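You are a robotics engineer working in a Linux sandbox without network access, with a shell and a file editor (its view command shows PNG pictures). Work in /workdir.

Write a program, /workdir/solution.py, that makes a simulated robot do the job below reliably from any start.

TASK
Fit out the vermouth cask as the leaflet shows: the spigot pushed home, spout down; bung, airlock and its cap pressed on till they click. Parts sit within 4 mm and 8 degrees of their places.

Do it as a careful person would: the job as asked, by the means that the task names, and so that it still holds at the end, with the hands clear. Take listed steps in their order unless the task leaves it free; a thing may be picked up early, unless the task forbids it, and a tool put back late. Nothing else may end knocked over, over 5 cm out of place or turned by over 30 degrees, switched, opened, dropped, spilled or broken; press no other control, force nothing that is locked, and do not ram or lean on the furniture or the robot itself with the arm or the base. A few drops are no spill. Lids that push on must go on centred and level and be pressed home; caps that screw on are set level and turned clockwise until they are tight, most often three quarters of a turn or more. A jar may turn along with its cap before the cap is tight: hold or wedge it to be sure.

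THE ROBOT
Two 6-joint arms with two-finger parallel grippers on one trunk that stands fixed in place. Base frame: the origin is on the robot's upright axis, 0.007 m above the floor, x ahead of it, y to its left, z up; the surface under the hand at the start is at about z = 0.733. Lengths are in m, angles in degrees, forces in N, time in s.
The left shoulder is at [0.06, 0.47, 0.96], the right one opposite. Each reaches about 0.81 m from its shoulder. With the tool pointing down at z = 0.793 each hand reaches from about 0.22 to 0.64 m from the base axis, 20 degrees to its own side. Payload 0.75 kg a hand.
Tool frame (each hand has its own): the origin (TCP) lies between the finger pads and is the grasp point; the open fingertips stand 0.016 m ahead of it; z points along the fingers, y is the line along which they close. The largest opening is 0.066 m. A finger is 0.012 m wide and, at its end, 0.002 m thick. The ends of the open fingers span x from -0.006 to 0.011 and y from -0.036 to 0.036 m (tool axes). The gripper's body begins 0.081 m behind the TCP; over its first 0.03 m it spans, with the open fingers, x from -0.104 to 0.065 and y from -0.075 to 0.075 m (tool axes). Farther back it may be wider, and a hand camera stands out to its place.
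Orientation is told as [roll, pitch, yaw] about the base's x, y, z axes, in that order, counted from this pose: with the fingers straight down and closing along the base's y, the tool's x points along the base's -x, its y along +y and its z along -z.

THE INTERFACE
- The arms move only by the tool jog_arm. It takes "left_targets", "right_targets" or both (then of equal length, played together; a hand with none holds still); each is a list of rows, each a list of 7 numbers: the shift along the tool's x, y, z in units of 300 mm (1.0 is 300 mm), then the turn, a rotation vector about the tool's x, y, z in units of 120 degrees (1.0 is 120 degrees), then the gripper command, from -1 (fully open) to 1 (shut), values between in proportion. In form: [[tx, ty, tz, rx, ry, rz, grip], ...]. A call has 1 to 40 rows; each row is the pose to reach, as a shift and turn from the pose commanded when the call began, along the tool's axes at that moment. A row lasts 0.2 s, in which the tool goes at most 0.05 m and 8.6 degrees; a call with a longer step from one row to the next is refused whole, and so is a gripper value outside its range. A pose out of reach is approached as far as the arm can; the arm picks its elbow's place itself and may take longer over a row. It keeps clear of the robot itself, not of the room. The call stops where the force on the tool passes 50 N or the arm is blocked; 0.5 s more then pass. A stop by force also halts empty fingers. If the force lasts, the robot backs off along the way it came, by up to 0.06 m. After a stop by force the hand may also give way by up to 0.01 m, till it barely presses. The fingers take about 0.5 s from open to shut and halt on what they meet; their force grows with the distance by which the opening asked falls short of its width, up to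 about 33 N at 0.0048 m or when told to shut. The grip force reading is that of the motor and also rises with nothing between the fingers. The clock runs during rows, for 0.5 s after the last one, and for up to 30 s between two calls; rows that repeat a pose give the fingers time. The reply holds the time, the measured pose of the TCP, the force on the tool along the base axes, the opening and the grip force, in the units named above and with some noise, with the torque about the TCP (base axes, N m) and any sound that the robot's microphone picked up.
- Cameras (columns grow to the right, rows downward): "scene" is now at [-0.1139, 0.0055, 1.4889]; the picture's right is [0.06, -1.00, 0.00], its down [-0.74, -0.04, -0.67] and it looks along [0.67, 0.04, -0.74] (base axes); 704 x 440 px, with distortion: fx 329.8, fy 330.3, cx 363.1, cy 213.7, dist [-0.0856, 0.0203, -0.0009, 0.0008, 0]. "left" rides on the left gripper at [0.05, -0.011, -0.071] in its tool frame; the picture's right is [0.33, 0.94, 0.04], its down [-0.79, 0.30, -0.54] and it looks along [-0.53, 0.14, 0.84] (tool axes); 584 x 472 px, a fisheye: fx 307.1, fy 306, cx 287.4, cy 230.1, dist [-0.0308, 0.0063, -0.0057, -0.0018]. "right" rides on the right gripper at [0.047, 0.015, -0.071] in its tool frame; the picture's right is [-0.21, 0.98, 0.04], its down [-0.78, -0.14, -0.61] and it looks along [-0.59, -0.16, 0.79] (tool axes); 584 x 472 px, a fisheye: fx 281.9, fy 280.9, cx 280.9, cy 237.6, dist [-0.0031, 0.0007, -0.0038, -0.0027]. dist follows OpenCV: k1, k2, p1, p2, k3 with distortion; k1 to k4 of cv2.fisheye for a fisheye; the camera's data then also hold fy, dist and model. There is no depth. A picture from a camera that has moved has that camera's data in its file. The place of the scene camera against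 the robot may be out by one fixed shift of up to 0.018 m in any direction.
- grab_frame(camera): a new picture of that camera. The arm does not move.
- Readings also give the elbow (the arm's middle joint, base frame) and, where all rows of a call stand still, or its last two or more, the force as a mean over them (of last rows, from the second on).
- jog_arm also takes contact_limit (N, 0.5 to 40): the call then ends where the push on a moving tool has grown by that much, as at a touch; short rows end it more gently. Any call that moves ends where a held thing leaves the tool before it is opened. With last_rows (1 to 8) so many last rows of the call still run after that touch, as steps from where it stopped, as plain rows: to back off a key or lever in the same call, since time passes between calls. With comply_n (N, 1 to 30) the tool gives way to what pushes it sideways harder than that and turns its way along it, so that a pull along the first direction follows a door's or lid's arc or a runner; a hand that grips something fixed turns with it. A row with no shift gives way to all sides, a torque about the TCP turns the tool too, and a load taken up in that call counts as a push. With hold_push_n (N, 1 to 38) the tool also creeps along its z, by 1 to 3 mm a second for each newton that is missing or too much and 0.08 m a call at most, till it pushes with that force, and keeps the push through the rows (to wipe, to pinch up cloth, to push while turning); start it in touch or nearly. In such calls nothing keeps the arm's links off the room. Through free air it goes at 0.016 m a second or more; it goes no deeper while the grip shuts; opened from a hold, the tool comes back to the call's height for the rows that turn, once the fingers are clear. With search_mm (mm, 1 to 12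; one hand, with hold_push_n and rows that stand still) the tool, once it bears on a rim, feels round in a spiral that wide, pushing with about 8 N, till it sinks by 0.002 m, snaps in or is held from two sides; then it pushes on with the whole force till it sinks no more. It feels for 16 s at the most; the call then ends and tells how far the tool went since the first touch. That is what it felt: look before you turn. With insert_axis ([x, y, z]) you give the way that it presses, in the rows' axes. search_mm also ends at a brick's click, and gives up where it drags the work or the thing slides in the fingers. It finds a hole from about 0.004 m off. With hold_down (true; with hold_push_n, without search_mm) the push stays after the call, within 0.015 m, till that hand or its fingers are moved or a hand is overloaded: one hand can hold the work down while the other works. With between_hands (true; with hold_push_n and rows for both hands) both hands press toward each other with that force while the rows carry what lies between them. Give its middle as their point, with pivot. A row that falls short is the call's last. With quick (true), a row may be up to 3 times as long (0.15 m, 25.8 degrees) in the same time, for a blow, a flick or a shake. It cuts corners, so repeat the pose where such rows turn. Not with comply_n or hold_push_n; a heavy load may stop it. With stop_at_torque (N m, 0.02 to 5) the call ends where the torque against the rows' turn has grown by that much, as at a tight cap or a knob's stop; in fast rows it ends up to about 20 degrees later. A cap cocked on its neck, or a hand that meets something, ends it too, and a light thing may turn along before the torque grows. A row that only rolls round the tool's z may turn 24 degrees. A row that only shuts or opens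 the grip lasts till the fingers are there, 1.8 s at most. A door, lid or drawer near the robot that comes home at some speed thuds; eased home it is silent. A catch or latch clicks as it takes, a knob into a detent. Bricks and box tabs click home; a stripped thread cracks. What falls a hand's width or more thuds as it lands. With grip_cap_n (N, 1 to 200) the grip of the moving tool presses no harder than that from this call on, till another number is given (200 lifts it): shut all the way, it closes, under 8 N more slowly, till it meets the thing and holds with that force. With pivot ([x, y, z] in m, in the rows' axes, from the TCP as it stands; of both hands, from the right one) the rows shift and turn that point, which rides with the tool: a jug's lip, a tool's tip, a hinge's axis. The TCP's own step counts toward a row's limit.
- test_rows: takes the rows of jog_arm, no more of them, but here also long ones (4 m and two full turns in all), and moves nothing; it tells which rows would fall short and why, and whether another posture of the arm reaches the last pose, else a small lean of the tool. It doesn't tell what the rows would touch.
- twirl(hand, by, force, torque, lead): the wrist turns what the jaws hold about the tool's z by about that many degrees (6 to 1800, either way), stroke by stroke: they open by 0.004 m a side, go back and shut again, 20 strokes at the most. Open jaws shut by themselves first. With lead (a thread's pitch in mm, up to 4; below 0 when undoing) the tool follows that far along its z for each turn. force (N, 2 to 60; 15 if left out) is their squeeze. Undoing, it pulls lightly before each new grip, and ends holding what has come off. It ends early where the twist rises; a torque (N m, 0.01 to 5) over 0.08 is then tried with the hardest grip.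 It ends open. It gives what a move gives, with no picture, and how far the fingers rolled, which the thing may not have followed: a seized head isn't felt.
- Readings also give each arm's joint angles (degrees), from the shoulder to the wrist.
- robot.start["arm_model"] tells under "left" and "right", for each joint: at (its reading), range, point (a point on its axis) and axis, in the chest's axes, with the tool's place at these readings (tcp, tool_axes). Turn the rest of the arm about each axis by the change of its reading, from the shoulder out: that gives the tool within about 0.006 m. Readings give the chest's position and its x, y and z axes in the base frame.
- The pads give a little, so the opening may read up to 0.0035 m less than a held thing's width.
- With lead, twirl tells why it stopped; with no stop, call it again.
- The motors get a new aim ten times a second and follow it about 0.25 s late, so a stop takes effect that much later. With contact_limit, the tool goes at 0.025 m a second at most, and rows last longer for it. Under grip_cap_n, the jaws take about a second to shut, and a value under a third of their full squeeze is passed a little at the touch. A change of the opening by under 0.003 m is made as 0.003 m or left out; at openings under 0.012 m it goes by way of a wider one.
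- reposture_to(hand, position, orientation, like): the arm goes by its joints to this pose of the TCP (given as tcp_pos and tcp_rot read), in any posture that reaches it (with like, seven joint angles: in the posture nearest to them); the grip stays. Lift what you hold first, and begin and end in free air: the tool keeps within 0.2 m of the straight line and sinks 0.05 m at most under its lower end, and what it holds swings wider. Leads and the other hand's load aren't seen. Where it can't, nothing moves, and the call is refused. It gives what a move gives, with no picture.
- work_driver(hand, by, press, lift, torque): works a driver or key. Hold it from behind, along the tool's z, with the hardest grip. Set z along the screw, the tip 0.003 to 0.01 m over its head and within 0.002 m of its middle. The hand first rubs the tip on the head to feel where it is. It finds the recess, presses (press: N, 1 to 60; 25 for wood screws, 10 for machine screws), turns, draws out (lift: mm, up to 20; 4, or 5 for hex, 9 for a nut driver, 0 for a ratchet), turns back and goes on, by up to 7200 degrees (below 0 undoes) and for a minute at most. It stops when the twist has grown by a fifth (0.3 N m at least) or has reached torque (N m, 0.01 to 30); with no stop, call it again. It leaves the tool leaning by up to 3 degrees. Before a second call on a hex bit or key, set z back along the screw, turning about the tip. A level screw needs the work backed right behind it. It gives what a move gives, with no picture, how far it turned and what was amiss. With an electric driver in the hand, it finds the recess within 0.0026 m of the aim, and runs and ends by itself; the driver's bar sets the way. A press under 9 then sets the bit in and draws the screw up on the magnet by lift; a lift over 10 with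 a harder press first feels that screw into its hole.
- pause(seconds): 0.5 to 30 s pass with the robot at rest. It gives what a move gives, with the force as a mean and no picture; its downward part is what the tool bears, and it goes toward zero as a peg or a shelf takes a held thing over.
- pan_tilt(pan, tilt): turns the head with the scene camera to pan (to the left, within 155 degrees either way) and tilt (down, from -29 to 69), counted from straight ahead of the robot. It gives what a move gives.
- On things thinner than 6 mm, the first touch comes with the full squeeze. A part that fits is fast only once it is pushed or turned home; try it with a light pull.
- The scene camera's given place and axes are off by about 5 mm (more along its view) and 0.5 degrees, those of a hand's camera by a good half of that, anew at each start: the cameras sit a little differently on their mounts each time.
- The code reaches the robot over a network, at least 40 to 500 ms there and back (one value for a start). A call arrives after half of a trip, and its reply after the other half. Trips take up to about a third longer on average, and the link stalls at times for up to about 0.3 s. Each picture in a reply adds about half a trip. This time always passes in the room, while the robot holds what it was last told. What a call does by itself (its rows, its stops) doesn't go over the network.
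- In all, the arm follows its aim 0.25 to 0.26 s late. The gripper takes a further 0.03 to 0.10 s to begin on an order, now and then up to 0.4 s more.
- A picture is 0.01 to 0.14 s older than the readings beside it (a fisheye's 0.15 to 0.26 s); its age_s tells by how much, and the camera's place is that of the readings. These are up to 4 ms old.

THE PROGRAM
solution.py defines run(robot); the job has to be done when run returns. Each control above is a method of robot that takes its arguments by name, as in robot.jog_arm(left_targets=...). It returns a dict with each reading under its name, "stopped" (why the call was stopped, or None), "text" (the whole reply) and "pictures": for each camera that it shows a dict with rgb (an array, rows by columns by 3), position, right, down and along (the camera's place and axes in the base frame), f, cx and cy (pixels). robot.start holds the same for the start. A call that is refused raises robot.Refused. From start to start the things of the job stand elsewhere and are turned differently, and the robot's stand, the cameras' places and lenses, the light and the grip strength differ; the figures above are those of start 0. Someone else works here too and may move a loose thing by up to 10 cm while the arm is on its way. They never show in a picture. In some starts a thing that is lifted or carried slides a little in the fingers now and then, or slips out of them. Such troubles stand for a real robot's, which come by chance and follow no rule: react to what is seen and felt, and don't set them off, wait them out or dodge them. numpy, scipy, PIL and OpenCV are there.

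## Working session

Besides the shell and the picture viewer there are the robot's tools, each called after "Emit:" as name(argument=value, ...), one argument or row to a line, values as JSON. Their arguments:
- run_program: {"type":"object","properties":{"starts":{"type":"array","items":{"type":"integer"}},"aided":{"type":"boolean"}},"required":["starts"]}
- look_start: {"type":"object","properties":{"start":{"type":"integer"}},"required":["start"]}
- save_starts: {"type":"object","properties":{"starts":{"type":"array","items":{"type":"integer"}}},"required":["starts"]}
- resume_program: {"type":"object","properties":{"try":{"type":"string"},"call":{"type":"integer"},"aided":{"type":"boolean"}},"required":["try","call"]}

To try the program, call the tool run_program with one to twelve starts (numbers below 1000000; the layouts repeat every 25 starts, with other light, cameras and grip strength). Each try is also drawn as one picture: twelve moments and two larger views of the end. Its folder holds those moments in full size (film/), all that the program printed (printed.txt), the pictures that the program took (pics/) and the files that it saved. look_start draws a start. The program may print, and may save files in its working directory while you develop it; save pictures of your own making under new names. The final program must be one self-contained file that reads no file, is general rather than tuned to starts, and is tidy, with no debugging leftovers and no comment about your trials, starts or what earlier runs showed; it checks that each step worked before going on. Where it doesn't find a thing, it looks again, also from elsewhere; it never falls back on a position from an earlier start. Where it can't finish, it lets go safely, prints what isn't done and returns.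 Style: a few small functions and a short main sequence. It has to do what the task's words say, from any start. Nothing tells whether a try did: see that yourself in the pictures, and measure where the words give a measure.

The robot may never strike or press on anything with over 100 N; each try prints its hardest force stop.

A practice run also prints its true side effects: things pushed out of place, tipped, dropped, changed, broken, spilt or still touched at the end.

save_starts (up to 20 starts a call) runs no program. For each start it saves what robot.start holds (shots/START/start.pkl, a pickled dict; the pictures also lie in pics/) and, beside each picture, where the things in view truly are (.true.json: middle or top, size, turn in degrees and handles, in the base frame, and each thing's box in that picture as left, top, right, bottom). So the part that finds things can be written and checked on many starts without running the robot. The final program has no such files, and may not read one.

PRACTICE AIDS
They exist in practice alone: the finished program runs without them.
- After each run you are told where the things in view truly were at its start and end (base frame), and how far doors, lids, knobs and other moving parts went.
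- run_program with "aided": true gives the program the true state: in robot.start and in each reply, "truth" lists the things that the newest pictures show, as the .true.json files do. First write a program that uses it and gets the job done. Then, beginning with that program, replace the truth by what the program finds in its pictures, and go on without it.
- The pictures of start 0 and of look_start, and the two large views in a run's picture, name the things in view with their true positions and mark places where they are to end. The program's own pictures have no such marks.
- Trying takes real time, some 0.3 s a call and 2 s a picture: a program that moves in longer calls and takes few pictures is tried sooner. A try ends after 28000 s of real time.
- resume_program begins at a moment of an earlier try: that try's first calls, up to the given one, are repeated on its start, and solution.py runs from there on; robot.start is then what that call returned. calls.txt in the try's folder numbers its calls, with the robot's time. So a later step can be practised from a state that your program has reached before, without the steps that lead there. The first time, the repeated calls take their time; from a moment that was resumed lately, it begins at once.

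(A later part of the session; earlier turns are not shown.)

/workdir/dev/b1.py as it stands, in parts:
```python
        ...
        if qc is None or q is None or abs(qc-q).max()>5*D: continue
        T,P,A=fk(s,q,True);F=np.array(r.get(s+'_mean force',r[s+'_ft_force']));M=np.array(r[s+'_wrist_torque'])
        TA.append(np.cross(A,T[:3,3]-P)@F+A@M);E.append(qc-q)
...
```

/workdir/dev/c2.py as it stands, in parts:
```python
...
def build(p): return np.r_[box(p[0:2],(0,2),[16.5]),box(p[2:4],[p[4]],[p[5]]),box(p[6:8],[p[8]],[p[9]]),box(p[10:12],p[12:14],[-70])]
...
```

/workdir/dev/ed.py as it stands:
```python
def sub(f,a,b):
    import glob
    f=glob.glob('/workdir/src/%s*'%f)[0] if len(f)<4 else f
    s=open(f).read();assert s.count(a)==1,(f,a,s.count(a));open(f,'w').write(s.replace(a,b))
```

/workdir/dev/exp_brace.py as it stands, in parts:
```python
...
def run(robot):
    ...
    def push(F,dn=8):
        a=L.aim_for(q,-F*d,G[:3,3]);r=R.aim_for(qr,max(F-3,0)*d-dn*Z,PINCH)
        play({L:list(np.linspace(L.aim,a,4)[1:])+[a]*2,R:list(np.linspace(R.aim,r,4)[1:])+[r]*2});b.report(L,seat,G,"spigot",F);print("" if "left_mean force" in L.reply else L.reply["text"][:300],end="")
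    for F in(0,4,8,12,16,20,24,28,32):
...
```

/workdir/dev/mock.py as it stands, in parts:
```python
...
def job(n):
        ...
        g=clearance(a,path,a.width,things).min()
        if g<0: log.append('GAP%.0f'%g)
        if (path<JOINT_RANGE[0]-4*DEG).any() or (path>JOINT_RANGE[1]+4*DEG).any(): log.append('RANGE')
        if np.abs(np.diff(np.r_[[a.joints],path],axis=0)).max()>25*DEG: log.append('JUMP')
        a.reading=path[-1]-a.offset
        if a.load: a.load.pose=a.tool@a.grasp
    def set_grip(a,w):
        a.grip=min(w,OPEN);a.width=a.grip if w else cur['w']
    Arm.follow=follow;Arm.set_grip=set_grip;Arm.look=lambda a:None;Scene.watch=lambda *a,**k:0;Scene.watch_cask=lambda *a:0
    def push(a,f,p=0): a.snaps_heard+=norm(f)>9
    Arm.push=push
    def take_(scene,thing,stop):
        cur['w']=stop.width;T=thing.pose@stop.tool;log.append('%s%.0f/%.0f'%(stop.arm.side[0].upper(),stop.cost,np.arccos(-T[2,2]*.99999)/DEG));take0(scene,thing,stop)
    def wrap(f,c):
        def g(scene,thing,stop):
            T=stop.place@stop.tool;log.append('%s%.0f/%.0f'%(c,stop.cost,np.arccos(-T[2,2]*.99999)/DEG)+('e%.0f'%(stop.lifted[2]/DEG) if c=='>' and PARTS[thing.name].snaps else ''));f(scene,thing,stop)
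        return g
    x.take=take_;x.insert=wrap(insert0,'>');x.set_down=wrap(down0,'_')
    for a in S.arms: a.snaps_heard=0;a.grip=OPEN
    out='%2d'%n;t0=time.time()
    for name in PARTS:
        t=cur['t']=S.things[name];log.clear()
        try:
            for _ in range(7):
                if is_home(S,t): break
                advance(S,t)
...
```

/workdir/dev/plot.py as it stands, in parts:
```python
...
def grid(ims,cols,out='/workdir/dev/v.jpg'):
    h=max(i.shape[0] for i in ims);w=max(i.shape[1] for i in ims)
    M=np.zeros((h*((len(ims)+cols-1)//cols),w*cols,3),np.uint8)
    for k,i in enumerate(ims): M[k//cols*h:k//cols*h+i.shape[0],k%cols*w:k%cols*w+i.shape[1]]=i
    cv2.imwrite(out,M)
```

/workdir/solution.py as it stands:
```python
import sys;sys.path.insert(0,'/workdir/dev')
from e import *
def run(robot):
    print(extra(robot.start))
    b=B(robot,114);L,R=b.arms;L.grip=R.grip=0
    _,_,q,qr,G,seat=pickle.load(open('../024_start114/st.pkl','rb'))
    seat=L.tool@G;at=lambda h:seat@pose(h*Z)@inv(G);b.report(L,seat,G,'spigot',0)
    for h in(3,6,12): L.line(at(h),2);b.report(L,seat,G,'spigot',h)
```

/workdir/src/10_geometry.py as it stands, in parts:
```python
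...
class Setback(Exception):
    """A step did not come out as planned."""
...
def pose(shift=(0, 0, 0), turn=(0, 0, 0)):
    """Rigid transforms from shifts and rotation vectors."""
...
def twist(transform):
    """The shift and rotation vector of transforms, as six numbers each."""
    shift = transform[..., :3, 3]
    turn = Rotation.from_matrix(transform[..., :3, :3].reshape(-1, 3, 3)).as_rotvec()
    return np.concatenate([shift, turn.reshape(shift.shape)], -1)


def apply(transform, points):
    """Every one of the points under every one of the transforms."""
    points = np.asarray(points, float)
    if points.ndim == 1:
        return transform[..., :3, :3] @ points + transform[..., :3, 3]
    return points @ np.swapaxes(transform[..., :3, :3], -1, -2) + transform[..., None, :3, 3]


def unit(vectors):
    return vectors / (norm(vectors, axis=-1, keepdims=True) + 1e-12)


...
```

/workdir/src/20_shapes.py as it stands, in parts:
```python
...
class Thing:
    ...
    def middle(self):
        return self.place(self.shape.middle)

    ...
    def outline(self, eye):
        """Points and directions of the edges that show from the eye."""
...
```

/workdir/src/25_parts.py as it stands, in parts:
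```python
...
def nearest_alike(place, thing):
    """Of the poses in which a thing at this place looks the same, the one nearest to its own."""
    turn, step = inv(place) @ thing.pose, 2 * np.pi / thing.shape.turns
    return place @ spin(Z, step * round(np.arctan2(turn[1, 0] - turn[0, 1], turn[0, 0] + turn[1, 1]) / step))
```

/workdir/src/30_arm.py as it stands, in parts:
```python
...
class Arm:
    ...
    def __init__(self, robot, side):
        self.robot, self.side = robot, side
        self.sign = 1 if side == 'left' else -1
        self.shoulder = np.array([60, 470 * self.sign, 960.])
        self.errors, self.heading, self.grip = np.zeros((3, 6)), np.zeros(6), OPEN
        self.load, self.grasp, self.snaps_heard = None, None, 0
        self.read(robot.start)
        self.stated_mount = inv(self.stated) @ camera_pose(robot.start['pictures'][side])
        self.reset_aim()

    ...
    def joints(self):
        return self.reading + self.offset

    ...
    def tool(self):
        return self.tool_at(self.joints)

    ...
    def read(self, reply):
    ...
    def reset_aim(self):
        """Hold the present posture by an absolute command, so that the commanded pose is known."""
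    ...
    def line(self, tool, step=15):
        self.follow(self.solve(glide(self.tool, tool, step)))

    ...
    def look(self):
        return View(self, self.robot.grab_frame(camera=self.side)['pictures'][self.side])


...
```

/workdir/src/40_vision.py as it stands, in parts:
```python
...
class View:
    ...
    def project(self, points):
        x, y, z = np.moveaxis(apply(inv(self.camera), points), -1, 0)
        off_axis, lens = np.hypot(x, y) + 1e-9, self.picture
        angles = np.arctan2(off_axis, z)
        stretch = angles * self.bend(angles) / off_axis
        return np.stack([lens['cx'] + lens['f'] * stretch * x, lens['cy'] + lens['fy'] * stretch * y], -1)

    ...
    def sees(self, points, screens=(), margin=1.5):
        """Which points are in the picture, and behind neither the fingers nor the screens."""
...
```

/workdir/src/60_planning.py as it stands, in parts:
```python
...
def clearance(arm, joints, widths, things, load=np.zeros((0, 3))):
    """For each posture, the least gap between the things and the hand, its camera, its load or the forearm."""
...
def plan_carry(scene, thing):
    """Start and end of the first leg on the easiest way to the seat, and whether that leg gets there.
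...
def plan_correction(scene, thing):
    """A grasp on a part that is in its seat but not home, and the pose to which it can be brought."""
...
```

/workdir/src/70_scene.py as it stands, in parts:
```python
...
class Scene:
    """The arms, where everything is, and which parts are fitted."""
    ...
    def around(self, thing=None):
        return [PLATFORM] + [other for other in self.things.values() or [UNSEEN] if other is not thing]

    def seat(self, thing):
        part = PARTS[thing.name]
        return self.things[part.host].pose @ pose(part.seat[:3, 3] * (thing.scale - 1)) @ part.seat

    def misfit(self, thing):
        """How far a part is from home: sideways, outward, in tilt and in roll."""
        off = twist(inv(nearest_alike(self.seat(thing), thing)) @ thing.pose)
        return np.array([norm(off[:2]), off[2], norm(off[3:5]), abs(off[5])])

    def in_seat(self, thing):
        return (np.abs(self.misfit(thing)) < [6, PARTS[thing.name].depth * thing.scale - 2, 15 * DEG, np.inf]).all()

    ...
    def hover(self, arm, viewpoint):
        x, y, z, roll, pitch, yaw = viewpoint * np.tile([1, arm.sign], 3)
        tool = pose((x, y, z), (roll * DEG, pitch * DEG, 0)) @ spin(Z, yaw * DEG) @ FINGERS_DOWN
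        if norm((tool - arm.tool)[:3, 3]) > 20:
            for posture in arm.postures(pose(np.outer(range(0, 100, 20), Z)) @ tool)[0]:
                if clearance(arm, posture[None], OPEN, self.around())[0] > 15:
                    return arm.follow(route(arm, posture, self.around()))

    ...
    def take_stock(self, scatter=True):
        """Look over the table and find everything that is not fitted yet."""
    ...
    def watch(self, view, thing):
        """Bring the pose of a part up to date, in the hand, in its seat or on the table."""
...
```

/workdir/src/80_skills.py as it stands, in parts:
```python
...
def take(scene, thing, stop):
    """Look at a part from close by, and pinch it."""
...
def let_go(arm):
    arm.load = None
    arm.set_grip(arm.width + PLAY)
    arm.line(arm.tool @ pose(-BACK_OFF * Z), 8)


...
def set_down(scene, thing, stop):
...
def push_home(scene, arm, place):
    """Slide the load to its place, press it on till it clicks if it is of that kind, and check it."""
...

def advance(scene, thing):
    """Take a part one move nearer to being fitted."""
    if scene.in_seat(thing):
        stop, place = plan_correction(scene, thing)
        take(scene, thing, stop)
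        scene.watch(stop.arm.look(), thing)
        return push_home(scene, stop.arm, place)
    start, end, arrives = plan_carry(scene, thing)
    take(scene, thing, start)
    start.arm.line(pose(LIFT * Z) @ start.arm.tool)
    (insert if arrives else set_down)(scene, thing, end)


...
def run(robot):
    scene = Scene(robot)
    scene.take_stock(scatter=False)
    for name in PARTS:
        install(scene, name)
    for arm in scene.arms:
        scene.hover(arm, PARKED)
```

```bash
cd /workdir; df -h . | tail -1; du -sh runs; ls runs/022*/pics | head -5; python3 - <<'E'
s=open('src/80_skills.py').read()
s=s[:s.index('def advance')]+'''def carry(scene, thing):
    """Take a loose part to its seat, or to a place on the way; if that fails, put it back."""
    start, end, arrives = plan_carry(scene, thing)
    arm = start.arm
    take(scene, thing, start)
    try:
        arm.line(pose(LIFT * Z) @ arm.tool)
        (insert if arrives else set_down)(scene, thing, end)
    except Setback:
        if arm.load and arm.width > start.width / 2 and not scene.in_seat(thing):
            arm.reset_aim()
            set_down(scene, thing, start)
        raise


def correct(scene, thing):
    stop, place = plan_correction(scene, thing)
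    take(scene, thing, stop)
    scene.watch(stop.arm.look(), thing)
    push_home(scene, stop.arm, place)


def is_home(scene, thing):
    if PARTS[thing.name].snaps:
        return thing in scene.snapped
    return (np.abs(scene.misfit(thing)) < [2.8, 2, 5 * DEG, 3.5 * DEG]).all()


def install(scene, name):
    thing = scene.things.get(name)
    if not thing:
        raise Setback(f'the {name} was not found')
    for _ in range(7):
        if is_home(scene, thing):
            return scene.fitted.append(thing)
        (correct if scene.in_seat(thing) else carry)(scene, thing)
    raise Setback(f'the {name} does not sit right')


def free_hands(scene):
    for arm in scene.arms:
        arm.reset_aim()
        if arm.load or clearance(arm, arm.joints[None], arm.width, scene.around())[0] < 10:
            let_go(arm)


def run(robot):
    scene = Scene(robot)
    for attempt in range(8):
        try:
            free_hands(scene)
            scene.take_stock(scatter=attempt > 0)
            for name in list(PARTS)[len(scene.fitted):]:
                install(scene, name)
            break
        except (Setback, robot.Refused) as reason:
            print('Setback:', reason)
    for arm in scene.arms:
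        scene.hover(arm, PARKED)
'''
open('src/80_skills.py','w').write(s)
E
cat > dev/tail.py <<'E'


# ---- dev recorder
import pickle as _pk, time as _tm, traceback as _tb, os as _os
np.set_printoptions(precision=1,suppress=True,linewidth=220)
_LOG=open('log.txt','w',1);_ST={'n':0,'pic':0,'t':0,'ims':[],'rec':[],'sum':[]};_D=np.repeat([1,DEG],3)
def _log(*a): print('[%d %.0fs]'%(_ST['n'],_ST['t']),*a,file=_LOG)
class _Rec:
    def __init__(s,r): s.r=r;s.start=r.start;s.Refused=r.Refused
    def __getattr__(s,k):
        def f(**kw):
            _ST['n']+=1
            try: r=getattr(s.r,k)(**kw)
            except s.Refused as e: _log('REFUSED',k,e);raise
            _ST['t']=r.get('t',_ST['t']);ex=[l for l in r['text'].split('\n') if not l.startswith(('left','right','chest','head','t:','stops so far'))]
            if k=='grab_frame':
                _ST['pic']+=1
                for p in r['pictures'].values(): p['no']=_ST['pic'];p['truth']=r.get('truth')
            else:
                _ST['reply']=r
                if ex: _log('   TEXT',k,ex)
            return r
        return f
def _crop(view,t,screens,label,n=240):
    c=t.middle;half=t.shape.radius*1.35;z=unit(c-view.eye);x=unit(np.cross(z,Z+1e-3*X));y=np.cross(z,x);g=np.linspace(-half,half,n)
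    im=cv2.remap(view.picture['rgb'],view.project(c+g[None,:,None]*x+g[:,None,None]*y).astype(np.float32),None,cv2.INTER_LINEAR)[...,::-1]
    im=(255*(im/255.)**.75).astype(np.uint8).copy();P,_=t.outline(view.eye);P=P[view.sees(P,[s for s in screens if s.name!=t.name])]
    r=P-view.eye;r=r[r@z>0];r=r/(r@z)[:,None]*norm(c-view.eye)
    for u,v in (np.c_[r@x,r@y]+half)/(2*half)*(n-1):
        if 0<=u<n-1 and 0<=v<n-1: im[int(v):int(v)+2,int(u):int(u)+2]=(0,255,0)
    cv2.putText(im,label,(2,14),0,.45,(0,0,0),3);cv2.putText(im,label,(2,14),0,.45,(255,255,255),1)
    _os.makedirs('w',exist_ok=True);cv2.imwrite('w/%03d_%s.jpg'%(len(_ST['rec'])-1,t.name),im)
def _snap(S): return dict(things={k:(t.pose.copy(),t.scale) for k,t in S.things.items()},fitted=[t.name for t in S.fitted],snapped=[t.name for t in S.snapped],top=S.table_top,call=_ST['n'],
    arms=[{k:(v.copy() if isinstance(v,np.ndarray) else v.name if isinstance(v,Thing) else v) for k,v in vars(a).items() if k!='robot'} for a in S.arms])
def _vw(v): return dict(side=v.arm.side,reading=v.reading,width=v.width,pic={k:x for k,x in v.picture.items() if k!='rgb'})
def _keep(S,kind,views,name=None):
    _ST['rec'].append(None)
    with open('rec.pkl','ab') as f: _pk.dump(dict(_snap(S),kind=kind,name=name,views=[_vw(v) for v in views]),f)
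def _wrap(owner,name):
    def deco(g):
        f=owner[name] if isinstance(owner,dict) else getattr(owner,name)
        w=lambda *a,**k:g(f,*a,**k)
        owner.__setitem__(name,w) if isinstance(owner,dict) else setattr(owner,name,w)
    return deco
@_wrap(globals(),'search')
def _(f,*a,**k): m=f(*a,**k);_ST.setdefault('mets',[]).append(round(float(m),2));return m
@_wrap(Scene,'watch')
def _(f,S,view,t,*a,**k):
    _keep(S,'watch',[view],t.name);P=t.pose.copy();_ST['mets']=[];mode='hand' if t is view.arm.load else 'seat' if S.in_seat(t) else 'table';ax=view.tool@pose(PINCH) if mode=='hand' else P
    try: return f(S,view,t,*a,**k)
    finally:
        _log('  watch#%d'%(len(_ST['rec'])-1),t.name,mode,_ST['mets'],twist(inv(ax)@t.pose@inv(P)@ax)/_D,*(['misfit',twist(inv(nearest_alike(S.seat(t),t))@t.pose)/_D] if S.misfit(t)[0]<15 else []))
        _crop(view,t,S.around(),'%d %s %s'%(len(_ST['rec'])-1,mode,_ST['mets']))
@_wrap(Scene,'watch_cask')
def _(f,S,views):
    c=S.things['cask'];P=c.pose.copy();_ST['mets']=[]
    try: return f(S,views)
    finally: _log('  cask',_ST['mets'],twist(inv(P)@c.pose)/_D)
@_wrap(Scene,'survey')
def _(f,S,*a,**k): V=f(S,*a,**k);_keep(S,'survey',V);_log('survey#%d'%(len(_ST['rec'])-1));return V
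@_wrap(Scene,'take_stock')
def _(f,S,*a,**k):
    _ST['S']=S;old={n:t.middle for n,t in S.things.items()};f(S,*a,**k);_keep(S,'stock',[])
    _log('STOCK#%d'%(len(_ST['rec'])-1),*['%s %s z%.2f;'%(n,t.middle.round(),t.pose[2,2]) for n,t in S.things.items() if n not in old or norm(old[n]-t.middle)>3],'missing',[n for n in SOUGHT if n not in S.things])
def _stop(s): T=s.place@s.tool;return '%s cost %.1f tilt %.0f h %.0f w %.1f at %s q %s'%(s.arm.side,s.cost,np.arccos(-T[2,2]*.99999)/DEG,apply(s.tool,PINCH)[2],s.width,s.place[:3,3].round(),(s.lifted/DEG).round())
for _n in('take','insert','set_down'):
    @_wrap(globals(),_n)
    def _(f,S,t,s,*a,n=_n):
        _keep(S,n,[],t.name);_log(n.upper()+'#%d'%(len(_ST['rec'])-1),t.name,_stop(s));_ST['sum'].append({'take':t.name[:3]+s.arm.side[0].upper(),'insert':'>','set_down':'_'}[n]);r=f(S,t,s,*a)
        if n=='take': _log('  width %.1f'%s.arm.width)
        return r
def _force(a): r=_ST['reply'];return np.array(r.get(a.side+'_mean force',r[a.side+'_ft_force']))
@_wrap(Arm,'push')
def _(f,a,force,*k):
    f(a,force,*k);S=_ST['S'];t=a.load;_log('  push %.0f'%norm(force),'F',_force(a),*([twist(inv(nearest_alike(S.seat(t),t))@t.pose)/_D] if t else []),'w %.1f'%a.width)
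@_wrap(Arm,'settle')
def _(f,a,tool,*k):
    n=_ST['n'];f(a,tool,*k);_log('  settle',_ST['n']-n,twist(inv(tool)@a.tool)/_D,'F',_force(a))
def _sb(s,*a): Exception.__init__(s,*a);_log('SETBACK',*a,[x.name for x in _tb.extract_stack()[-12:-1] if x.name not in('_','<lambda>')]);_ST['sum'].append('!')
Setback.__init__=_sb
@_wrap(globals(),'run')
def _(f,robot):
    t0=_tm.time()
    try: f(_Rec(robot))
    except Exception: _log(_tb.format_exc());print(_tb.format_exc()[-600:])
    S=_ST.get('S');_keep(S,'end',[]);_log('END',' '.join(_ST['sum']),'fitted',len(S.fitted));print(' '.join(_ST['sum']),'| fitted',len(S.fitted),'| real %.0f cpu %.0f'%(_tm.time()-t0,_tm.process_time()))
E
cat > dev/build.sh <<'E'
#!/bin/bash
# build.sh [dev]
cd /workdir; cat src/*.py > solution.py
[ "$1" = dev ] && cat dev/tail.py $2 >> solution.py
python3 -m py_compile solution.py && wc -l solution.py; rm -rf __pycache__
E
chmod +x dev/build.sh; dev/build.sh dev
```

```text
/dev/vda        252G  3.3G   78G   4% /
1.8G	runs
046_left.json
046_left.png
047_right.json
047_right.png
055_right.json
1327 solution.py
```

Emit:
run_program(
  starts=[200,201,203,208],
  aided=true,
)

```text
start 200: the program ran to its end; ended at 935 s after 399 calls; force stops 0; side effects: none; picture: runs/026_start200/film.png
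truly, at the start (base frame, m): vermouth cask middle [0.46, -0.038, 0.827], turned -94.0 degrees; wooden spigot middle [0.639, 0.275, 0.746], turned -49.0 degrees; spigot handle middle [0.407, 0.121, 0.752], turned -90.0 degrees; copper drip cup middle [0.357, 0.243, 0.746], turned 59.0 degrees; airlock float middle [0.561, -0.212, 0.758], turned -90.0 degrees; bored bung middle [0.272, -0.377, 0.746], turned -157.0 degrees; airlock body middle [0.308, -0.155, 0.752], turned 87.0 degrees; airlock cap middle [0.28, -0.238, 0.746], turned 161.0 degrees; tap rest middle [0.579, 0.169, 0.753], turned -97.0 degrees; fittings block middle [0.46, -0.346, 0.744], turned -83.0 degrees
truly, at the end (base frame, m): vermouth cask middle [0.455, -0.048, 0.827], turned -94.0 degrees; wooden spigot middle [0.389, -0.042, 0.801], turned -95.0 degrees; spigot handle middle [0.354, -0.041, 0.822], turned -96.0 degrees; copper drip cup middle [0.357, -0.04, 0.757], turned 157.0 degrees; airlock float middle [0.561, -0.214, 0.758], turned -101.0 degrees; bored bung middle [0.499, -0.051, 0.922], turned 90.0 degrees; airlock body middle [0.499, -0.051, 0.951], turned -99.0 degrees; airlock cap middle [0.28, -0.238, 0.746], turned 161.0 degrees; tap rest middle [0.579, 0.169, 0.753], turned -97.0 degrees; fittings block middle [0.46, -0.346, 0.744], turned -83.0 degrees; leaflet middle [0.769, 0.071, 0.867], turned -109.0 degrees
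Setback: the cup is not where it should be
Setback: the way is out of reach
ter * DICE.uniform(-1, 1, 6) * [15, 30, 0, 5, 5, 15])
    ~~~~~~~~~~^^^^^^^^^^^^^^^^^^^^^^^^^^^^^^^^^^^^^^^^^^^^^^^^^^^^^^^^^^^^^^^^^^^^^^^^^^^
  File "solution.py", line 1024, in hover
    return arm.follow(route(arm, posture, self.around()))
                      ~~~~~^^^^^^^^^^^^^^^^^^^^^^^^^^^^^
  File "solution.py", line 870, in route
    start, share = arm.joints, np.linspace(0, 1, int(np.abs(goal - arm.joints).max() / (5 * DEG)) + 5)[:, None]
                                                 ~~~^^^^^^^^^^^^^^^^^^^^^^^^^^^^^^^^^^^^^^^^^^^^^
ValueError: cannot convert float NaN to integer

cupL ! cupL > cupR spiL > spiL spiR hanL > hanR hanR hanR bunR > airR > floR > ! _ | fitted 5 | real 876 cpu 69

start 201: the program ran to its end; ended at 355 s after 177 calls; force stops 0; side effects: none; picture: runs/026_start201/film.png
truly, at the start (base frame, m): vermouth cask middle [0.392, 0.012, 0.834], turned -103.0 degrees; wooden spigot middle [0.4, 0.301, 0.753], turned -18.0 degrees; spigot handle middle [0.342, 0.23, 0.761], turned 36.0 degrees; copper drip cup middle [0.217, -0.342, 0.754], turned -88.0 degrees; airlock float middle [0.239, -0.222, 0.766], turned 152.0 degrees; bored bung middle [0.237, -0.063, 0.754], turned 136.0 degrees; airlock body middle [0.514, -0.171, 0.76], turned -89.0 degrees; airlock cap middle [0.502, 0.188, 0.754], turned 28.0 degrees; tap rest middle [0.437, 0.236, 0.761], turned -99.0 degrees; fittings block middle [0.406, -0.249, 0.78], turned -88.0 degrees; leaflet middle [0.657, 0.129, 0.87], turned -100.0 degrees
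truly, at the end (base frame, m): vermouth cask middle [0.392, 0.012, 0.834], turned -103.0 degrees; wooden spigot middle [0.329, 0.026, 0.808], turned -103.0 degrees; spigot handle middle [0.295, 0.034, 0.83], turned -102.0 degrees; copper drip cup middle [0.297, 0.033, 0.766], turned 95.0 degrees; airlock float middle [0.239, -0.222, 0.766], turned 152.0 degrees; bored bung middle [0.312, -0.127, 0.754], turned 136.0 degrees; airlock body middle [0.514, -0.171, 0.76], turned -89.0 degrees; airlock cap middle [0.502, 0.188, 0.754], turned 28.0 degrees; tap rest middle [0.437, 0.236, 0.761], turned -99.0 degrees; leaflet middle [0.657, 0.129, 0.87], turned -100.0 degrees; fittings block middle [0.406, -0.249, 0.78], turned -88.0 degrees
Setback: the bung is not where it should be
ter * DICE.uniform(-1, 1, 6) * [15, 30, 0, 5, 5, 15])
    ~~~~~~~~~~^^^^^^^^^^^^^^^^^^^^^^^^^^^^^^^^^^^^^^^^^^^^^^^^^^^^^^^^^^^^^^^^^^^^^^^^^^^
  File "solution.py", line 1024, in hover
    return arm.follow(route(arm, posture, self.around()))
                      ~~~~~^^^^^^^^^^^^^^^^^^^^^^^^^^^^^
  File "solution.py", line 870, in route
    start, share = arm.joints, np.linspace(0, 1, int(np.abs(goal - arm.joints).max() / (5 * DEG)) + 5)[:, None]
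                                                 ~~~^^^^^^^^^^^^^^^^^^^^^^^^^^^^^^^^^^^^^^^^^^^^^
ValueError: cannot convert float NaN to integer

cupR > spiL > spiL hanL > bunR ! | fitted 3 | real 366 cpu 46

start 203: the program ran to its end; ended at 198 s after 88 calls; force stops 0; side effects: none; picture: runs/026_start203/film.png
truly, at the start (base frame, m): vermouth cask middle [0.459, 0.182, 0.828], turned -109.0 degrees; wooden spigot middle [0.434, 0.372, 0.746], turned 55.0 degrees; spigot handle middle [0.256, -0.026, 0.753], turned 122.0 degrees; copper drip cup middle [0.605, 0.345, 0.746], turned -3.0 degrees; airlock float middle [0.366, 0.027, 0.758], turned 120.0 degrees; bored bung middle [0.447, -0.264, 0.746], turned 168.0 degrees; airlock body middle [0.48, 0.03, 0.752], turned 131.0 degrees; airlock cap middle [0.347, -0.155, 0.746], turned 153.0 degrees; fittings block middle [0.496, -0.154, 0.744], turned -65.0 degrees; tap rest middle [0.525, 0.323, 0.753], turned -100.0 degrees; leaflet middle [0.728, 0.265, 0.861], turned -101.0 degrees
truly, at the end (base frame, m): vermouth cask middle [0.459, 0.182, 0.828], turned -109.0 degrees; wooden spigot middle [0.374, 0.331, 0.746], turned 51.0 degrees; spigot handle middle [0.256, -0.026, 0.753], turned 122.0 degrees; copper drip cup middle [0.365, 0.216, 0.758], turned -21.0 degrees; airlock float middle [0.366, 0.027, 0.758], turned 120.0 degrees; bored bung middle [0.447, -0.264, 0.746], turned 168.0 degrees; airlock body middle [0.48, 0.03, 0.752], turned 131.0 degrees; airlock cap middle [0.347, -0.155, 0.746], turned 153.0 degrees; tap rest middle [0.525, 0.323, 0.753], turned -100.0 degrees; leaflet middle [0.728, 0.265, 0.861], turned -101.0 degrees; fittings block middle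 [0.496, -0.154, 0.744], turned -65.0 degrees
Setback: the spigot is not where it should be
ter * DICE.uniform(-1, 1, 6) * [15, 30, 0, 5, 5, 15])
    ~~~~~~~~~~^^^^^^^^^^^^^^^^^^^^^^^^^^^^^^^^^^^^^^^^^^^^^^^^^^^^^^^^^^^^^^^^^^^^^^^^^^^
  File "solution.py", line 1024, in hover
    return arm.follow(route(arm, posture, self.around()))
                      ~~~~~^^^^^^^^^^^^^^^^^^^^^^^^^^^^^
  File "solution.py", line 870, in route
    start, share = arm.joints, np.linspace(0, 1, int(np.abs(goal - arm.joints).max() / (5 * DEG)) + 5)[:, None]
                                                 ~~~^^^^^^^^^^^^^^^^^^^^^^^^^^^^^^^^^^^^^^^^^^^^^
ValueError: cannot convert float NaN to integer

cupL > spiL ! | fitted 1 | real 210 cpu 38

start 208: the program ran to its end; ended at 320 s after 140 calls; force stops 0; side effects: none; picture: runs/026_start208/film.png
truly, at the start (base frame, m): vermouth cask middle [0.405, 0.203, 0.84], turned -91.0 degrees; wooden spigot middle [0.512, 0.484, 0.749], turned -32.0 degrees; spigot handle middle [0.289, -0.095, 0.756], turned -59.0 degrees; copper drip cup middle [0.325, 0.411, 0.749], turned -138.0 degrees; airlock float middle [0.371, 0.069, 0.762], turned -144.0 degrees; bored bung middle [0.431, -0.207, 0.749], turned 3.0 degrees; airlock body middle [0.593, 0.025, 0.755], turned 49.0 degrees; airlock cap middle [0.366, -0.214, 0.749], turned -87.0 degrees; fittings block middle [0.497, -0.112, 0.747], turned -45.0 degrees; tap rest middle [0.418, 0.379, 0.757], turned -136.0 degrees; leaflet middle [0.687, 0.3, 0.866], turned -85.0 degrees
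truly, at the end (base frame, m): vermouth cask middle [0.405, 0.203, 0.84], turned -91.0 degrees; wooden spigot middle [0.512, 0.484, 0.749], turned -32.0 degrees; spigot handle middle [0.289, -0.095, 0.756], turned -59.0 degrees; copper drip cup middle [0.325, 0.411, 0.749], turned -138.0 degrees; airlock float middle [0.371, 0.069, 0.762], turned -144.0 degrees; bored bung middle [0.431, -0.207, 0.749], turned 3.0 degrees; airlock body middle [0.593, 0.025, 0.755], turned 49.0 degrees; airlock cap middle [0.366, -0.214, 0.749], turned -87.0 degrees; fittings block middle [0.497, -0.112, 0.747], turned -45.0 degrees; leaflet middle [0.687, 0.3, 0.866], turned -85.0 degrees; tap rest middle [0.418, 0.379, 0.757], turned -136.0 degrees
Setback: the cask was not found
Setback: the cask was not found
Setback: the cask was not found
ter * DICE.uniform(-1, 1, 6) * [15, 30, 0, 5, 5, 15])
    ~~~~~~~~~~^^^^^^^^^^^^^^^^^^^^^^^^^^^^^^^^^^^^^^^^^^^^^^^^^^^^^^^^^^^^^^^^^^^^^^^^^^^
  File "solution.py", line 1024, in hover
    return arm.follow(route(arm, posture, self.around()))
                      ~~~~~^^^^^^^^^^^^^^^^^^^^^^^^^^^^^
  File "solution.py", line 870, in route
    start, share = arm.joints, np.linspace(0, 1, int(np.abs(goal - arm.joints).max() / (5 * DEG)) + 5)[:, None]
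                                                 ~~~^^^^^^^^^^^^^^^^^^^^^^^^^^^^^^^^^^^^^^^^^^^^^
ValueError: cannot convert float NaN to integer

! ! ! | fitted 0 | real 278 cpu 29
```

```bash
cd /workdir/runs; grep -v "^  \|Traceback" 026_start200/log.txt | cut -c1-190 | sed 's/  */ /g' | head -150
```

```text
[44 110s] survey#0
[44 110s] STOCK#1 cask [467. -35. 828.] z1.00; leaflet [756. 82. 870.] z1.00; table [500. 0. 710.] z1.00; block [ 468. -342. 745.] z-1.00; rest [585. 172. 754.] z1.00; cup [363. 246. 746
[44 110s] TAKE#2 cup left cost 1.1 tilt 20 h 17 w 48.6 at [363. 246. 733.] q [-25. 24. 115. -29. 45. -68.]
[48 149s] SETBACK the cup is not where it should be ['run', 'install', 'carry', 'take', 'watch']
[48 149s] watch#3 cup table [0.06] [ 0. 0. 0. -0. 0. -0.]
[89 257s] survey#4
[89 257s] cask [0.79] [ 0. 0.1 -0.2 0. 0. 0. ]
[89 257s] STOCK#5 cup [336. 198. 746.] z1.00; missing []
[89 257s] TAKE#6 cup left cost 1.0 tilt 20 h 17 w 48.6 at [336. 198. 734.] q [-34. 24. 115. -30. 43. -74.]
[93 280s] watch#7 cup table [0.96] [ 0.8 0.1 0.5 1. -0.9 -0.1]
[95 284s] settle 1 [ 0.2 0.4 0.9 0.1 0.1 -0. ] F [-9.3 7. 6.1]
[96 286s] width 47.0
[97 288s] INSERT#8 cup left cost 1.7 tilt 20 h 17 w 48.6 at [368. -28. 745.] q [-63. 48. 68. 19. 50. 125.]
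[101 303s] cask [0.76] [-1.1 -0.2 -0.2 -0. -0. -0.3]
[101 303s] watch#9 cup hand [0.88] [ 1. -0.8 -2.4 -0.7 3.7 -0.3] misfit [-1.1 1.8 24.1 2. 3.2 -0.5]
[107 314s] settle 6 [-2.1 -0.7 1.4 0. -0.1 0.1] F [-11.5 20.9 3. ]
[108 314s] cask [0.72] [ 0.3 -0.1 -0.4 -0. -0.1 -0.2]
[108 314s] watch#10 cup hand [0.9] [-0.2 -0.2 0. 0. -1.4 0. ] misfit [ 2.2 -1.2 11.4 -0.5 -1.5 0.1]
[109 316s] settle 1 [-0. -0.3 0.4 0. -0. 0.1] F [ 2.8 -4.2 4.4]
[111 319s] cask [0.78] [ 0.6 0.1 -0.2 -0. -0. -0. ]
[111 319s] watch#11 cup hand [0.85] [ 0. 0.1 -0.5 0. -0.8 0. ] misfit [-0.4 0.5 3.1 0. -0.5 -0.1]
[113 323s] push 2 F [ 3.2 -6.5 1.2] [-1.5 1.8 3. 0.2 0.3 0. ] w 46.5
[114 324s] push 0 F [ 4.2 -8.4 -1.3] [-1.4 2.6 2.9 0.4 0.4 0. ] w 46.5
[117 329s] cask [0.9] [-0.4 -0.6 -0.5 0. -0.1 0.6]
[117 329s] watch#12 cup seat [0.84] [-0.2 -1.2 -0.3 2.5 -0.2 -0.2] misfit [-1.5 1.4 2.6 2.8 0.2 -0.2]
[117 329s] TAKE#13 cup right cost 1.8 tilt 20 h 17 w 48.6 at [369. -30. 746.] q [ 62. 43. 84. -24. 42. -114.]
[125 356s] watch#14 cup seat [0.75] [ 0.7 0. -1.1 -0. 0.5 0.3] misfit [-0.9 1.5 1.5 2.8 0.7 0.1]
[128 362s] settle 2 [ 0.6 -0.6 -0.2 0. 0.2 0.1] F [ -8.5 -15.4 5. ]
[129 364s] width 47.0
[130 364s] watch#15 cup hand [0.81] [ 0.5 -0.1 -1. 0.2 0.5 0.1] misfit [-1.1 1.2 2.6 2.5 1.1 0.1]
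[132 369s] push 2 F [ 3.3 7.5 -0.5] [-1.7 -1.2 3.6 -0.1 0.3 -0.1] w 47.0
[133 370s] push 0 F [-2.6 -5.7 -0.8] [-1.7 -0.9 3.4 0. 0.3 -0.1] w 47.0
[136 375s] cask [0.83] [-1.2 0.5 -0.1 0. -0. -0.2]
[136 375s] watch#16 cup seat [0.81] [-0.4 -0.3 -2.1 -1.6 -0.8 -0.1] misfit [-2.2 -1.2 1.4 -1.6 -0.5 -0.1]
[136 375s] TAKE#17 spigot left cost 2.2 tilt 19 h 48 w 18.1 at [682. 250. 746.] q [-14. 55. 54. -12. 55. 39.]
[143 397s] watch#18 spigot table [0.78] [ 0.1 -0.2 0.7 0.2 0.3 -0.1]
[150 410s] settle 6 [ 0.3 -0.7 0.5 0.2 0.1 -0. ] F [ 5. -2.2 -7.5]
[151 412s] width 16.5
[152 414s] INSERT#19 spigot left cost 1.4 tilt 20 h 48 w 18.1 at [445. -33. 810.] q [-65. 48. 63. 21. 61. -70.]
[155 422s] cask [0.59] [-0.4 0.6 0.3 -0. 0. -0.1]
[155 422s] watch#20 spigot hand [0.76] [-0.1 0. 0.3 -0.3 -0.5 0.3] misfit [ 0.9 -1.7 39.9 -0.5 -0.4 89.7]
[161 432s] settle 6 [ 0.7 1. 1. -0.1 0. 0.2] F [-9.8 20.1 1.4]
[162 432s] cask [0.74] [ 3.7 0.1 0.4 -0. 0. 0.1]
[162 432s] watch#21 spigot hand [0.75] [ 0.1 0.5 -0. 0.1 -0.1 0. ] misfit [-1.6 1.3 35.6 -0.3 0.2 90. ]
[165 438s] settle 3 [-0.1 0.5 0. -0.1 0.2 0.2] F [-9.1 16.8 -0.7]
[167 440s] cask [0.68] [-0.4 -0. 0.3 -0. 0. -0. ]
[167 440s] watch#22 spigot hand [0.77] [-0.4 0.2 0.2 -0.1 -0.1 -0.1] misfit [-0.1 -0.4 21.1 0.4 0. 89.7]
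[169 446s] push 2 F [-2.4 -7.9 0.9] [ 0.1 -0.5 -0.3 0.3 0. 89.9] w 16.5
[170 448s] push 0 F [-9.8 16.8 -2.5] [ 0.6 -0.5 -0.2 0.4 0.1 89.9] w 16.5
[173 452s] cask [0.79] [-0.5 -0.2 0.2 -0. 0. -0. ]
[173 452s] watch#23 spigot seat [0.74] [ 0.7 0.7 0.6 -1.5 -0.3 -0.3] misfit [-0.1 0.2 0.4 -0.5 -1.4 89.6]
[173 452s] TAKE#24 spigot left cost 3.9 tilt 60 h 55 w 18.1 at [447. -33. 811.] q [-59. 57. 43. 10. 74. -57.]
[177 464s] watch#25 spigot seat [0.78] [ 0.1 0.1 -0.5 -0.4 0.4 0.9] misfit [-0.2 0.3 -0.1 -1.1 -1.3 90.5]
[181 472s] settle 3 [ 0.1 -0.8 0.4 0.2 0.1 0.2] F [-2.1 1.2 1.8]
[182 474s] width 16.5
[183 474s] watch#26 spigot hand [0.77] [-0.3 -0.1 0.1 -0.6 -0.5 -0.1] misfit [-0.1 0.8 -0.4 -0.8 -1.8 89.9]
[187 490s] push 2 F [-5.9 0.5 0.8] [ 0.1 -0. -0.9 -0.2 -0.5 30.1] w 16.5
[188 492s] push 0 F [-3.5 4.3 -1.8] [-0.1 0.1 -0.8 -0.2 -0.4 30.2] w 16.5
[191 496s] cask [0.73] [-0.1 -0.2 -0.2 -0. 0.1 0.1]
[191 496s] watch#27 spigot seat [0.8] [-0. -0. 0.8 -0.1 -1.2 -0.9] misfit [-0.1 0. -0. 0. -1.6 29.3]
[191 496s] TAKE#28 spigot right cost 1.9 tilt 12 h 55 w 18.1 at [447. -33. 811.] q [50. 33. 96. 22. 22. 38.]
[197 514s] watch#29 spigot seat [0.67] [ 0.3 0.1 0.1 -0.1 0.1 0.3] misfit [ 0.1 0.3 0.1 -0.1 -1.5 29.6]
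[199 518s] settle 1 [-0. -0.1 -0.4 -0.3 -0.2 -0. ] F [2.2 4.6 5.3]
[200 520s] width 16.5
[201 520s] watch#30 spigot hand [0.76] [ 0.3 -0.3 -0.6 -0.1 -0.4 -0.8] misfit [ 1. 0.7 0.6 0.6 -2.1 29.6]
[204 530s] push 2 F [-8.5 -2.1 -1.7] [-0. 0.1 -0. -0.1 -0.1 0. ] w 16.5
[205 532s] push 0 F [-0.4 -1. -0.5] [ 0. -0. -0. 0.1 -0.4 0.3] w 16.5
[208 536s] cask [0.8] [ 0.3 0.3 0.5 0. -0. -0.1]
[208 536s] watch#31 spigot seat [0.7] [-0. 0. 0.8 0.4 -0.9 -0.1] misfit [ 0. -0. 0.7 0.5 -1.2 0.1]
[208 536s] TAKE#32 handle left cost 0.6 tilt 11 h 30 w 30.9 at [414. 124. 735.] q [-48. 34. 89. 12. 50. 123.]
[214 557s] watch#33 handle table [0.71] [ 0.4 0.8 0.1 -0.2 -0.4 0.6]
[218 565s] settle 3 [-0. -0.1 0.7 0.1 -0.1 0. ] F [ 6.6 -8.2 -7.9]
[219 567s] width 31.2
[220 569s] INSERT#34 handle left cost 1.1 tilt 11 h 30 w 30.9 at [368. -28. 807.] q [-62. 48. 49. 10. 76. 120.]
[222 572s] cask [0.74] [ 0.4 -1.1 0.5 -0. 0.1 -0.1]
[222 572s] watch#35 spigot seat [0.8] [-0.1 0.1 -0.6 -0.2 -0.2 0. ] misfit [-0.1 0.1 0.1 0.3 -1.4 0.1]
[222 572s] watch#36 handle hand [0.68] [-0.6 0.2 4.9 -1.4 1.2 -1. ] misfit [-0.4 -0. 27.3 -1.5 -1. 0.9]
[223 575s] settle 1 [ 0.2 0.3 -0. 0. 0.1 0.1] F [-11.3 20.1 -0.6]
[224 575s] cask [0.75] [-0.5 0.3 0. 0. 0.1 0. ]
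[224 575s] watch#37 spigot seat [0.79] [-0.2 -0. -0.2 -0. -0.3 0.6] misfit [-0.3 0.1 -0.1 0.2 -1.7 0.8]
[224 575s] watch#38 handle hand [0.67] [-0.7 0. 0.4 0.1 -0.1 -0.1] misfit [-0.3 -0.8 23.6 0.7 0.2 0. ]
[227 581s] settle 3 [ 0.1 0.5 -0.2 -0.1 -0.1 0.2] F [ 12.1 -24.6 -1.8]
[229 584s] cask [0.76] [ 0.2 0.1 -0.1 -0. 0. 0.1]
[229 584s] watch#39 spigot seat [0.81] [-0. -0.1 -0.3 -0.7 0.1 -0.1] misfit [-0.3 0. -0.5 -0.5 -1.7 0.6]
[229 584s] watch#40 handle hand [0.81] [-1.8 -0.2 3.4 -4.1 3.2 -2.5] misfit [ 1.2 -2.7 4.6 -4.7 -3.4 2.9]
[231 589s] push 2 F [-4.7 7.9 -1.3] [-0.5 -1.6 0.8 -0.4 0. 0. ] w 31.2
[232 591s] push 0 F [ 5.6 -11.8 1.3] [ 0.1 -2.2 2.4 -0.5 -0.1 0. ] w 31.2
[235 596s] cask [0.79] [-0.1 -0.1 -0.1 0. 0.1 0. ]
[235 596s] watch#41 spigot seat [0.73] [-0.2 0.7 2.3 1.5 -1.3 -2.9] misfit [-0.5 0.8 1.8 1. -3. -2.2]
[235 596s] watch#42 handle seat [0.45] [ 0.2 0.3 3.2 -2.5 -1.3 18.3] misfit [ 2.7 -0.4 7.6 -5.7 0.4 16.9]
[235 596s] TAKE#43 handle right cost 1.4 tilt 5 h 30 w 30.9 at [369. -29. 812.] q [ 56. 41. 69. -2. 67. -120.]
[243 623s] watch#44 handle seat [0.49] [ 0. -1.1 -1.2 -0.4 -0.7 16.3] misfit [ 3.1 -1.6 6.5 -6. 0.5 33.2]
[245 628s] settle 1 [-0.2 -0.3 0.4 0. 0.3 -0.1] F [1.6 4.3 5.3]
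[246 629s] width 31.2
[247 629s] watch#45 handle hand [0.54] [-2.1 -0.1 4.8 0.1 -4.4 0.1] misfit [-0.6 -4.3 1.9 -7.1 4.8 32.9]
[250 640s] push 2 F [3. 4.4 1.6] [ 0.2 0.3 1.3 0.3 -0.2 0. ] w 31.2
[251 642s] push 0 F [ 1. 1.4 -0.1] [ 0.1 0.4 1.5 0.3 -0.1 -0. ] w 31.2
[254 646s] cask [0.7] [-1.1 -0.5 -1. 0. -0.1 -0.1]
[254 646s] watch#46 spigot seat [0.67] [-0.1 -0.6 -0.9 -1.7 -0.6 -2.1] misfit [-0.6 0.2 0.9 -0.6 -3.5 -4.4]
[254 646s] watch#47 handle seat [0.69] [ 1.1 -0.2 0.2 0.6 0.7 1. ] misfit [ 0.3 -1.4 2.6 -1.2 1.2 2.6]
[254 646s] TAKE#48 handle right cost 1.2 tilt 4 h 30 w 30.9 at [367. -28. 805.] q [ 56. 40. 72. -1. 63. -118.]
[257 652s] watch#49 handle seat [0.73] [ 0.2 -0. 0.1 0.4 -0.1 0.2] misfit [ 0.5 -1.4 2.7 -0.8 1.1 2.8]
[263 662s] settle 5 [ 0.3 -0.4 0.4 0.1 0.1 -0. ] F [12.9 19.2 -4.8]
[264 664s] width 31.2
[265 664s] watch#50 handle hand [0.74] [-1.3 -0. 2. -0.3 1.7 -1. ] misfit [ 0.1 -1.6 0.7 -1.1 -0.6 3.8]
[267 669s] push 2 F [1.8 2.9 0.2] [-0.3 0.4 0.6 -0.1 -0.1 -0. ] w 31.2
[268 671s] push 0 F [-0.4 0.2 -0.2] [-0.6 0.1 0.6 -0.2 0. -0. ] w 31.2
[271 675s] cask [0.72] [ 0.2 0.8 -0.5 0. 0. 0.3]
[271 675s] watch#51 spigot seat [0.75] [ 0.1 -0.1 0.2 -0.2 0.4 -1.8] misfit [-0.5 0. 1.1 -0.7 -3.1 -6.1]
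[271 675s] watch#52 handle seat [0.71] [ 0.4 -0.7 2.3 0.6 1.3 -1.1] misfit [ 0.1 -0.8 2.2 -1.3 0.8 -0.9]
[271 675s] TAKE#53 handle right cost 1.2 tilt 5 h 30 w 30.9 at [367. -28. 805.] q [ 56. 39. 74. 0. 60. -120.]
[274 680s] watch#54 handle seat [0.72] [ 0.1 0.2 0.1 0.2 -0.2 -0.1] misfit [ 0.2 -0.7 2.3 -1.1 0.7 -1. ]
[277 686s] settle 2 [0.8 0. 0.1 0.1 0.3 0. ] F [3.7 3.9 5. ]
[278 688s] width 31.2
[279 688s] watch#55 handle hand [0.71] [-0.9 0.1 1.8 0. 1.5 -0.2] misfit [ 0. -0.8 0.5 -1.1 -0.8 -0.8]
[281 692s] push 2 F [-0. 0.1 0.3] [-0.4 0.2 -0.2 0.1 0.1 -0.2] w 31.2
[282 694s] push 0 F [3. 5.7 1.2] [-0.3 0.3 -0.2 0.1 0.1 -0.3] w 31.2
[285 698s] cask [0.62] [-0.2 0.3 -0.3 0. 0. 0. ]
[285 698s] watch#56 spigot seat [0.68] [ 0.5 0. 0. 0.2 0.8 -1.2] misfit [-0. 0. 1.1 -0.5 -2.3 -7.3]
[285 698s] watch#57 handle seat [0.71] [ 0.1 -0.7 0.7 0.9 -0.4 -0.5] misfit [-0.2 -0.3 -1.1 -0.2 -1.1 -0.9]
[285 698s] TAKE#58 bung right cost 1.2 tilt 40 h 21 w 32.4 at [ 281. -374. 734.] q [ 2. 23. 126. 28. 65. 21.]
[290 714s] watch#59 bung table [0.76] [-1.4 0.8 0. 0.2 0.7 -0.4]
[294 722s] settle 3 [-0.2 0.2 -0.3 -0.1 -0.2 -0.1] F [5.4 0.7 4.9]
[295 724s] width 29.7
[296 726s] INSERT#60 bung right cost 2.3 tilt 40 h 21 w 32.4 at [511. -38. 910.] q [ 49. 31. 73. -23. 41. -145.]
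[300 740s] cask [0.87] [ 0.3 -0.7 0.9 0. -0.1 -0.2]
[300 740s] watch#61 bung hand [0.62] [-0. 0.4 -0. -0.1 -0.6 -0.1] misfit [ 0.2 -0.4 23.8 0.4 0.6 0.3]
[306 751s] settle 6 [-0.6 -0.4 0.2 -0.1 -0.1 -0.2] F [ 1. 2.4 -2.9]
[307 751s] cask [0.88] [-0.2 0.1 -0.2 0. -0. 0. ]
[307 751s] watch#62 bung hand [0.67] [-0. 0.7 0.1 -1.1 5.3 -0.7] misfit [ 0. -2.1 16.8 -5.2 -1.2 -0.1]
[313 761s] settle 6 [-0.4 0.1 0.9 0. 0.2 0. ] F [7.2 8.9 3.6]
[315 764s] cask [0.87] [ 0.3 -0.3 0.2 0. -0. 0. ]
[315 764s] watch#63 bung hand [0.6] [ 0.2 -0.3 -0.1 0.1 -0.3 0.1] misfit [-0.6 -0.7 4.9 -0.1 -0.2 -0.3]
[317 768s] push 10 F [11.4 13. 8.8] [-0.6 -0.8 2.1 -0.4 -0. 0. ] w 31.2
[318 770s] push 16 F [18.1 19.6 15.1] [-3.5 -0.4 2.4 -0.5 0.3 -0.1] w 31.2
[319 771s] push 22 F [20.1 22.2 20.7] [-7.3 0.1 3.4 -0.4 0.8 -0.2] w 31.2
[320 773s] TEXT jog_arm ['heard: snap']
[320 773s] push 28 F [20.7 24.8 25.8] [-10.9 4.6 0.5 0.4 1.5 -0.4] w 31.0
[321 775s] push 0 F [ 2.1 3.9 -0.1] [-10.5 5.3 0.1 0.4 1.5 -0.4] w 31.0
[324 779s] cask [0.82] [-5.1 -9.3 -0.3 -0. -0. 0. ]
[324 779s] watch#64 bung seat [0.66] [ 0.5 0. -0. 0. 0.4 -0.1] misfit [-0.7 0.2 0.3 0.5 1.9 0.4]
[324 779s] TAKE#65 airlock right cost 1.4 tilt 21 h 50 w 36.2 at [ 316. -121. 753.] q [ 40. 22. 118. 34. 36. -73.]
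[328 790s] watch#66 airlock table [0.48] [-0.2 -0.5 -0.4 -0.8 0.2 -0.5]
[331 796s] settle 2 [0.5 0.4 0.5 0.1 0.2 0.2] F [-8. -7.9 5.5]
[332 798s] width 34.8
[333 800s] INSERT#67 airlock right cost 2.1 tilt 68 h 50 w 36.2 at [505. -48. 920.] q [33. 24. 91. 88. 34. 76.]
[337 813s] cask [0.86] [ 0.6 0.3 -0.1 0. -0. 0.1]
[337 813s] watch#68 airlock hand [0.63] [-1.3 0.9 1.5 0.1 -0.2 0.4] misfit [-2.3 -0.1 32.5 -0.1 -0.2 0.5]
[338 815s] settle 1 [-0.4 0.5 -0.2 0. 0.2 0.1] F [3. 0.5 5.2]
[339 815s] cask [0.84] [-0.1 0.1 -0.1 0. -0. 0.1]
```

```bash
cd /workdir/dev; cat > w.py <<'E'
# w.py run first last [cols]: montage of watch crops
import sys,glob,cv2
from plot import grid
d=glob.glob('/workdir/runs/'+sys.argv[1].replace('_','_start'))[0];a,b=map(int,sys.argv[2:4])
grid([cv2.imread(f) for f in sorted(glob.glob(d+'/w/*.jpg')) if a<=int(f.split('/')[-1][:3])<=b and (len(sys.argv)<5 or sys.argv[4] in f)],6)
E
python3 w.py 026_200 31 57 handle
```

```text
(no output)
```

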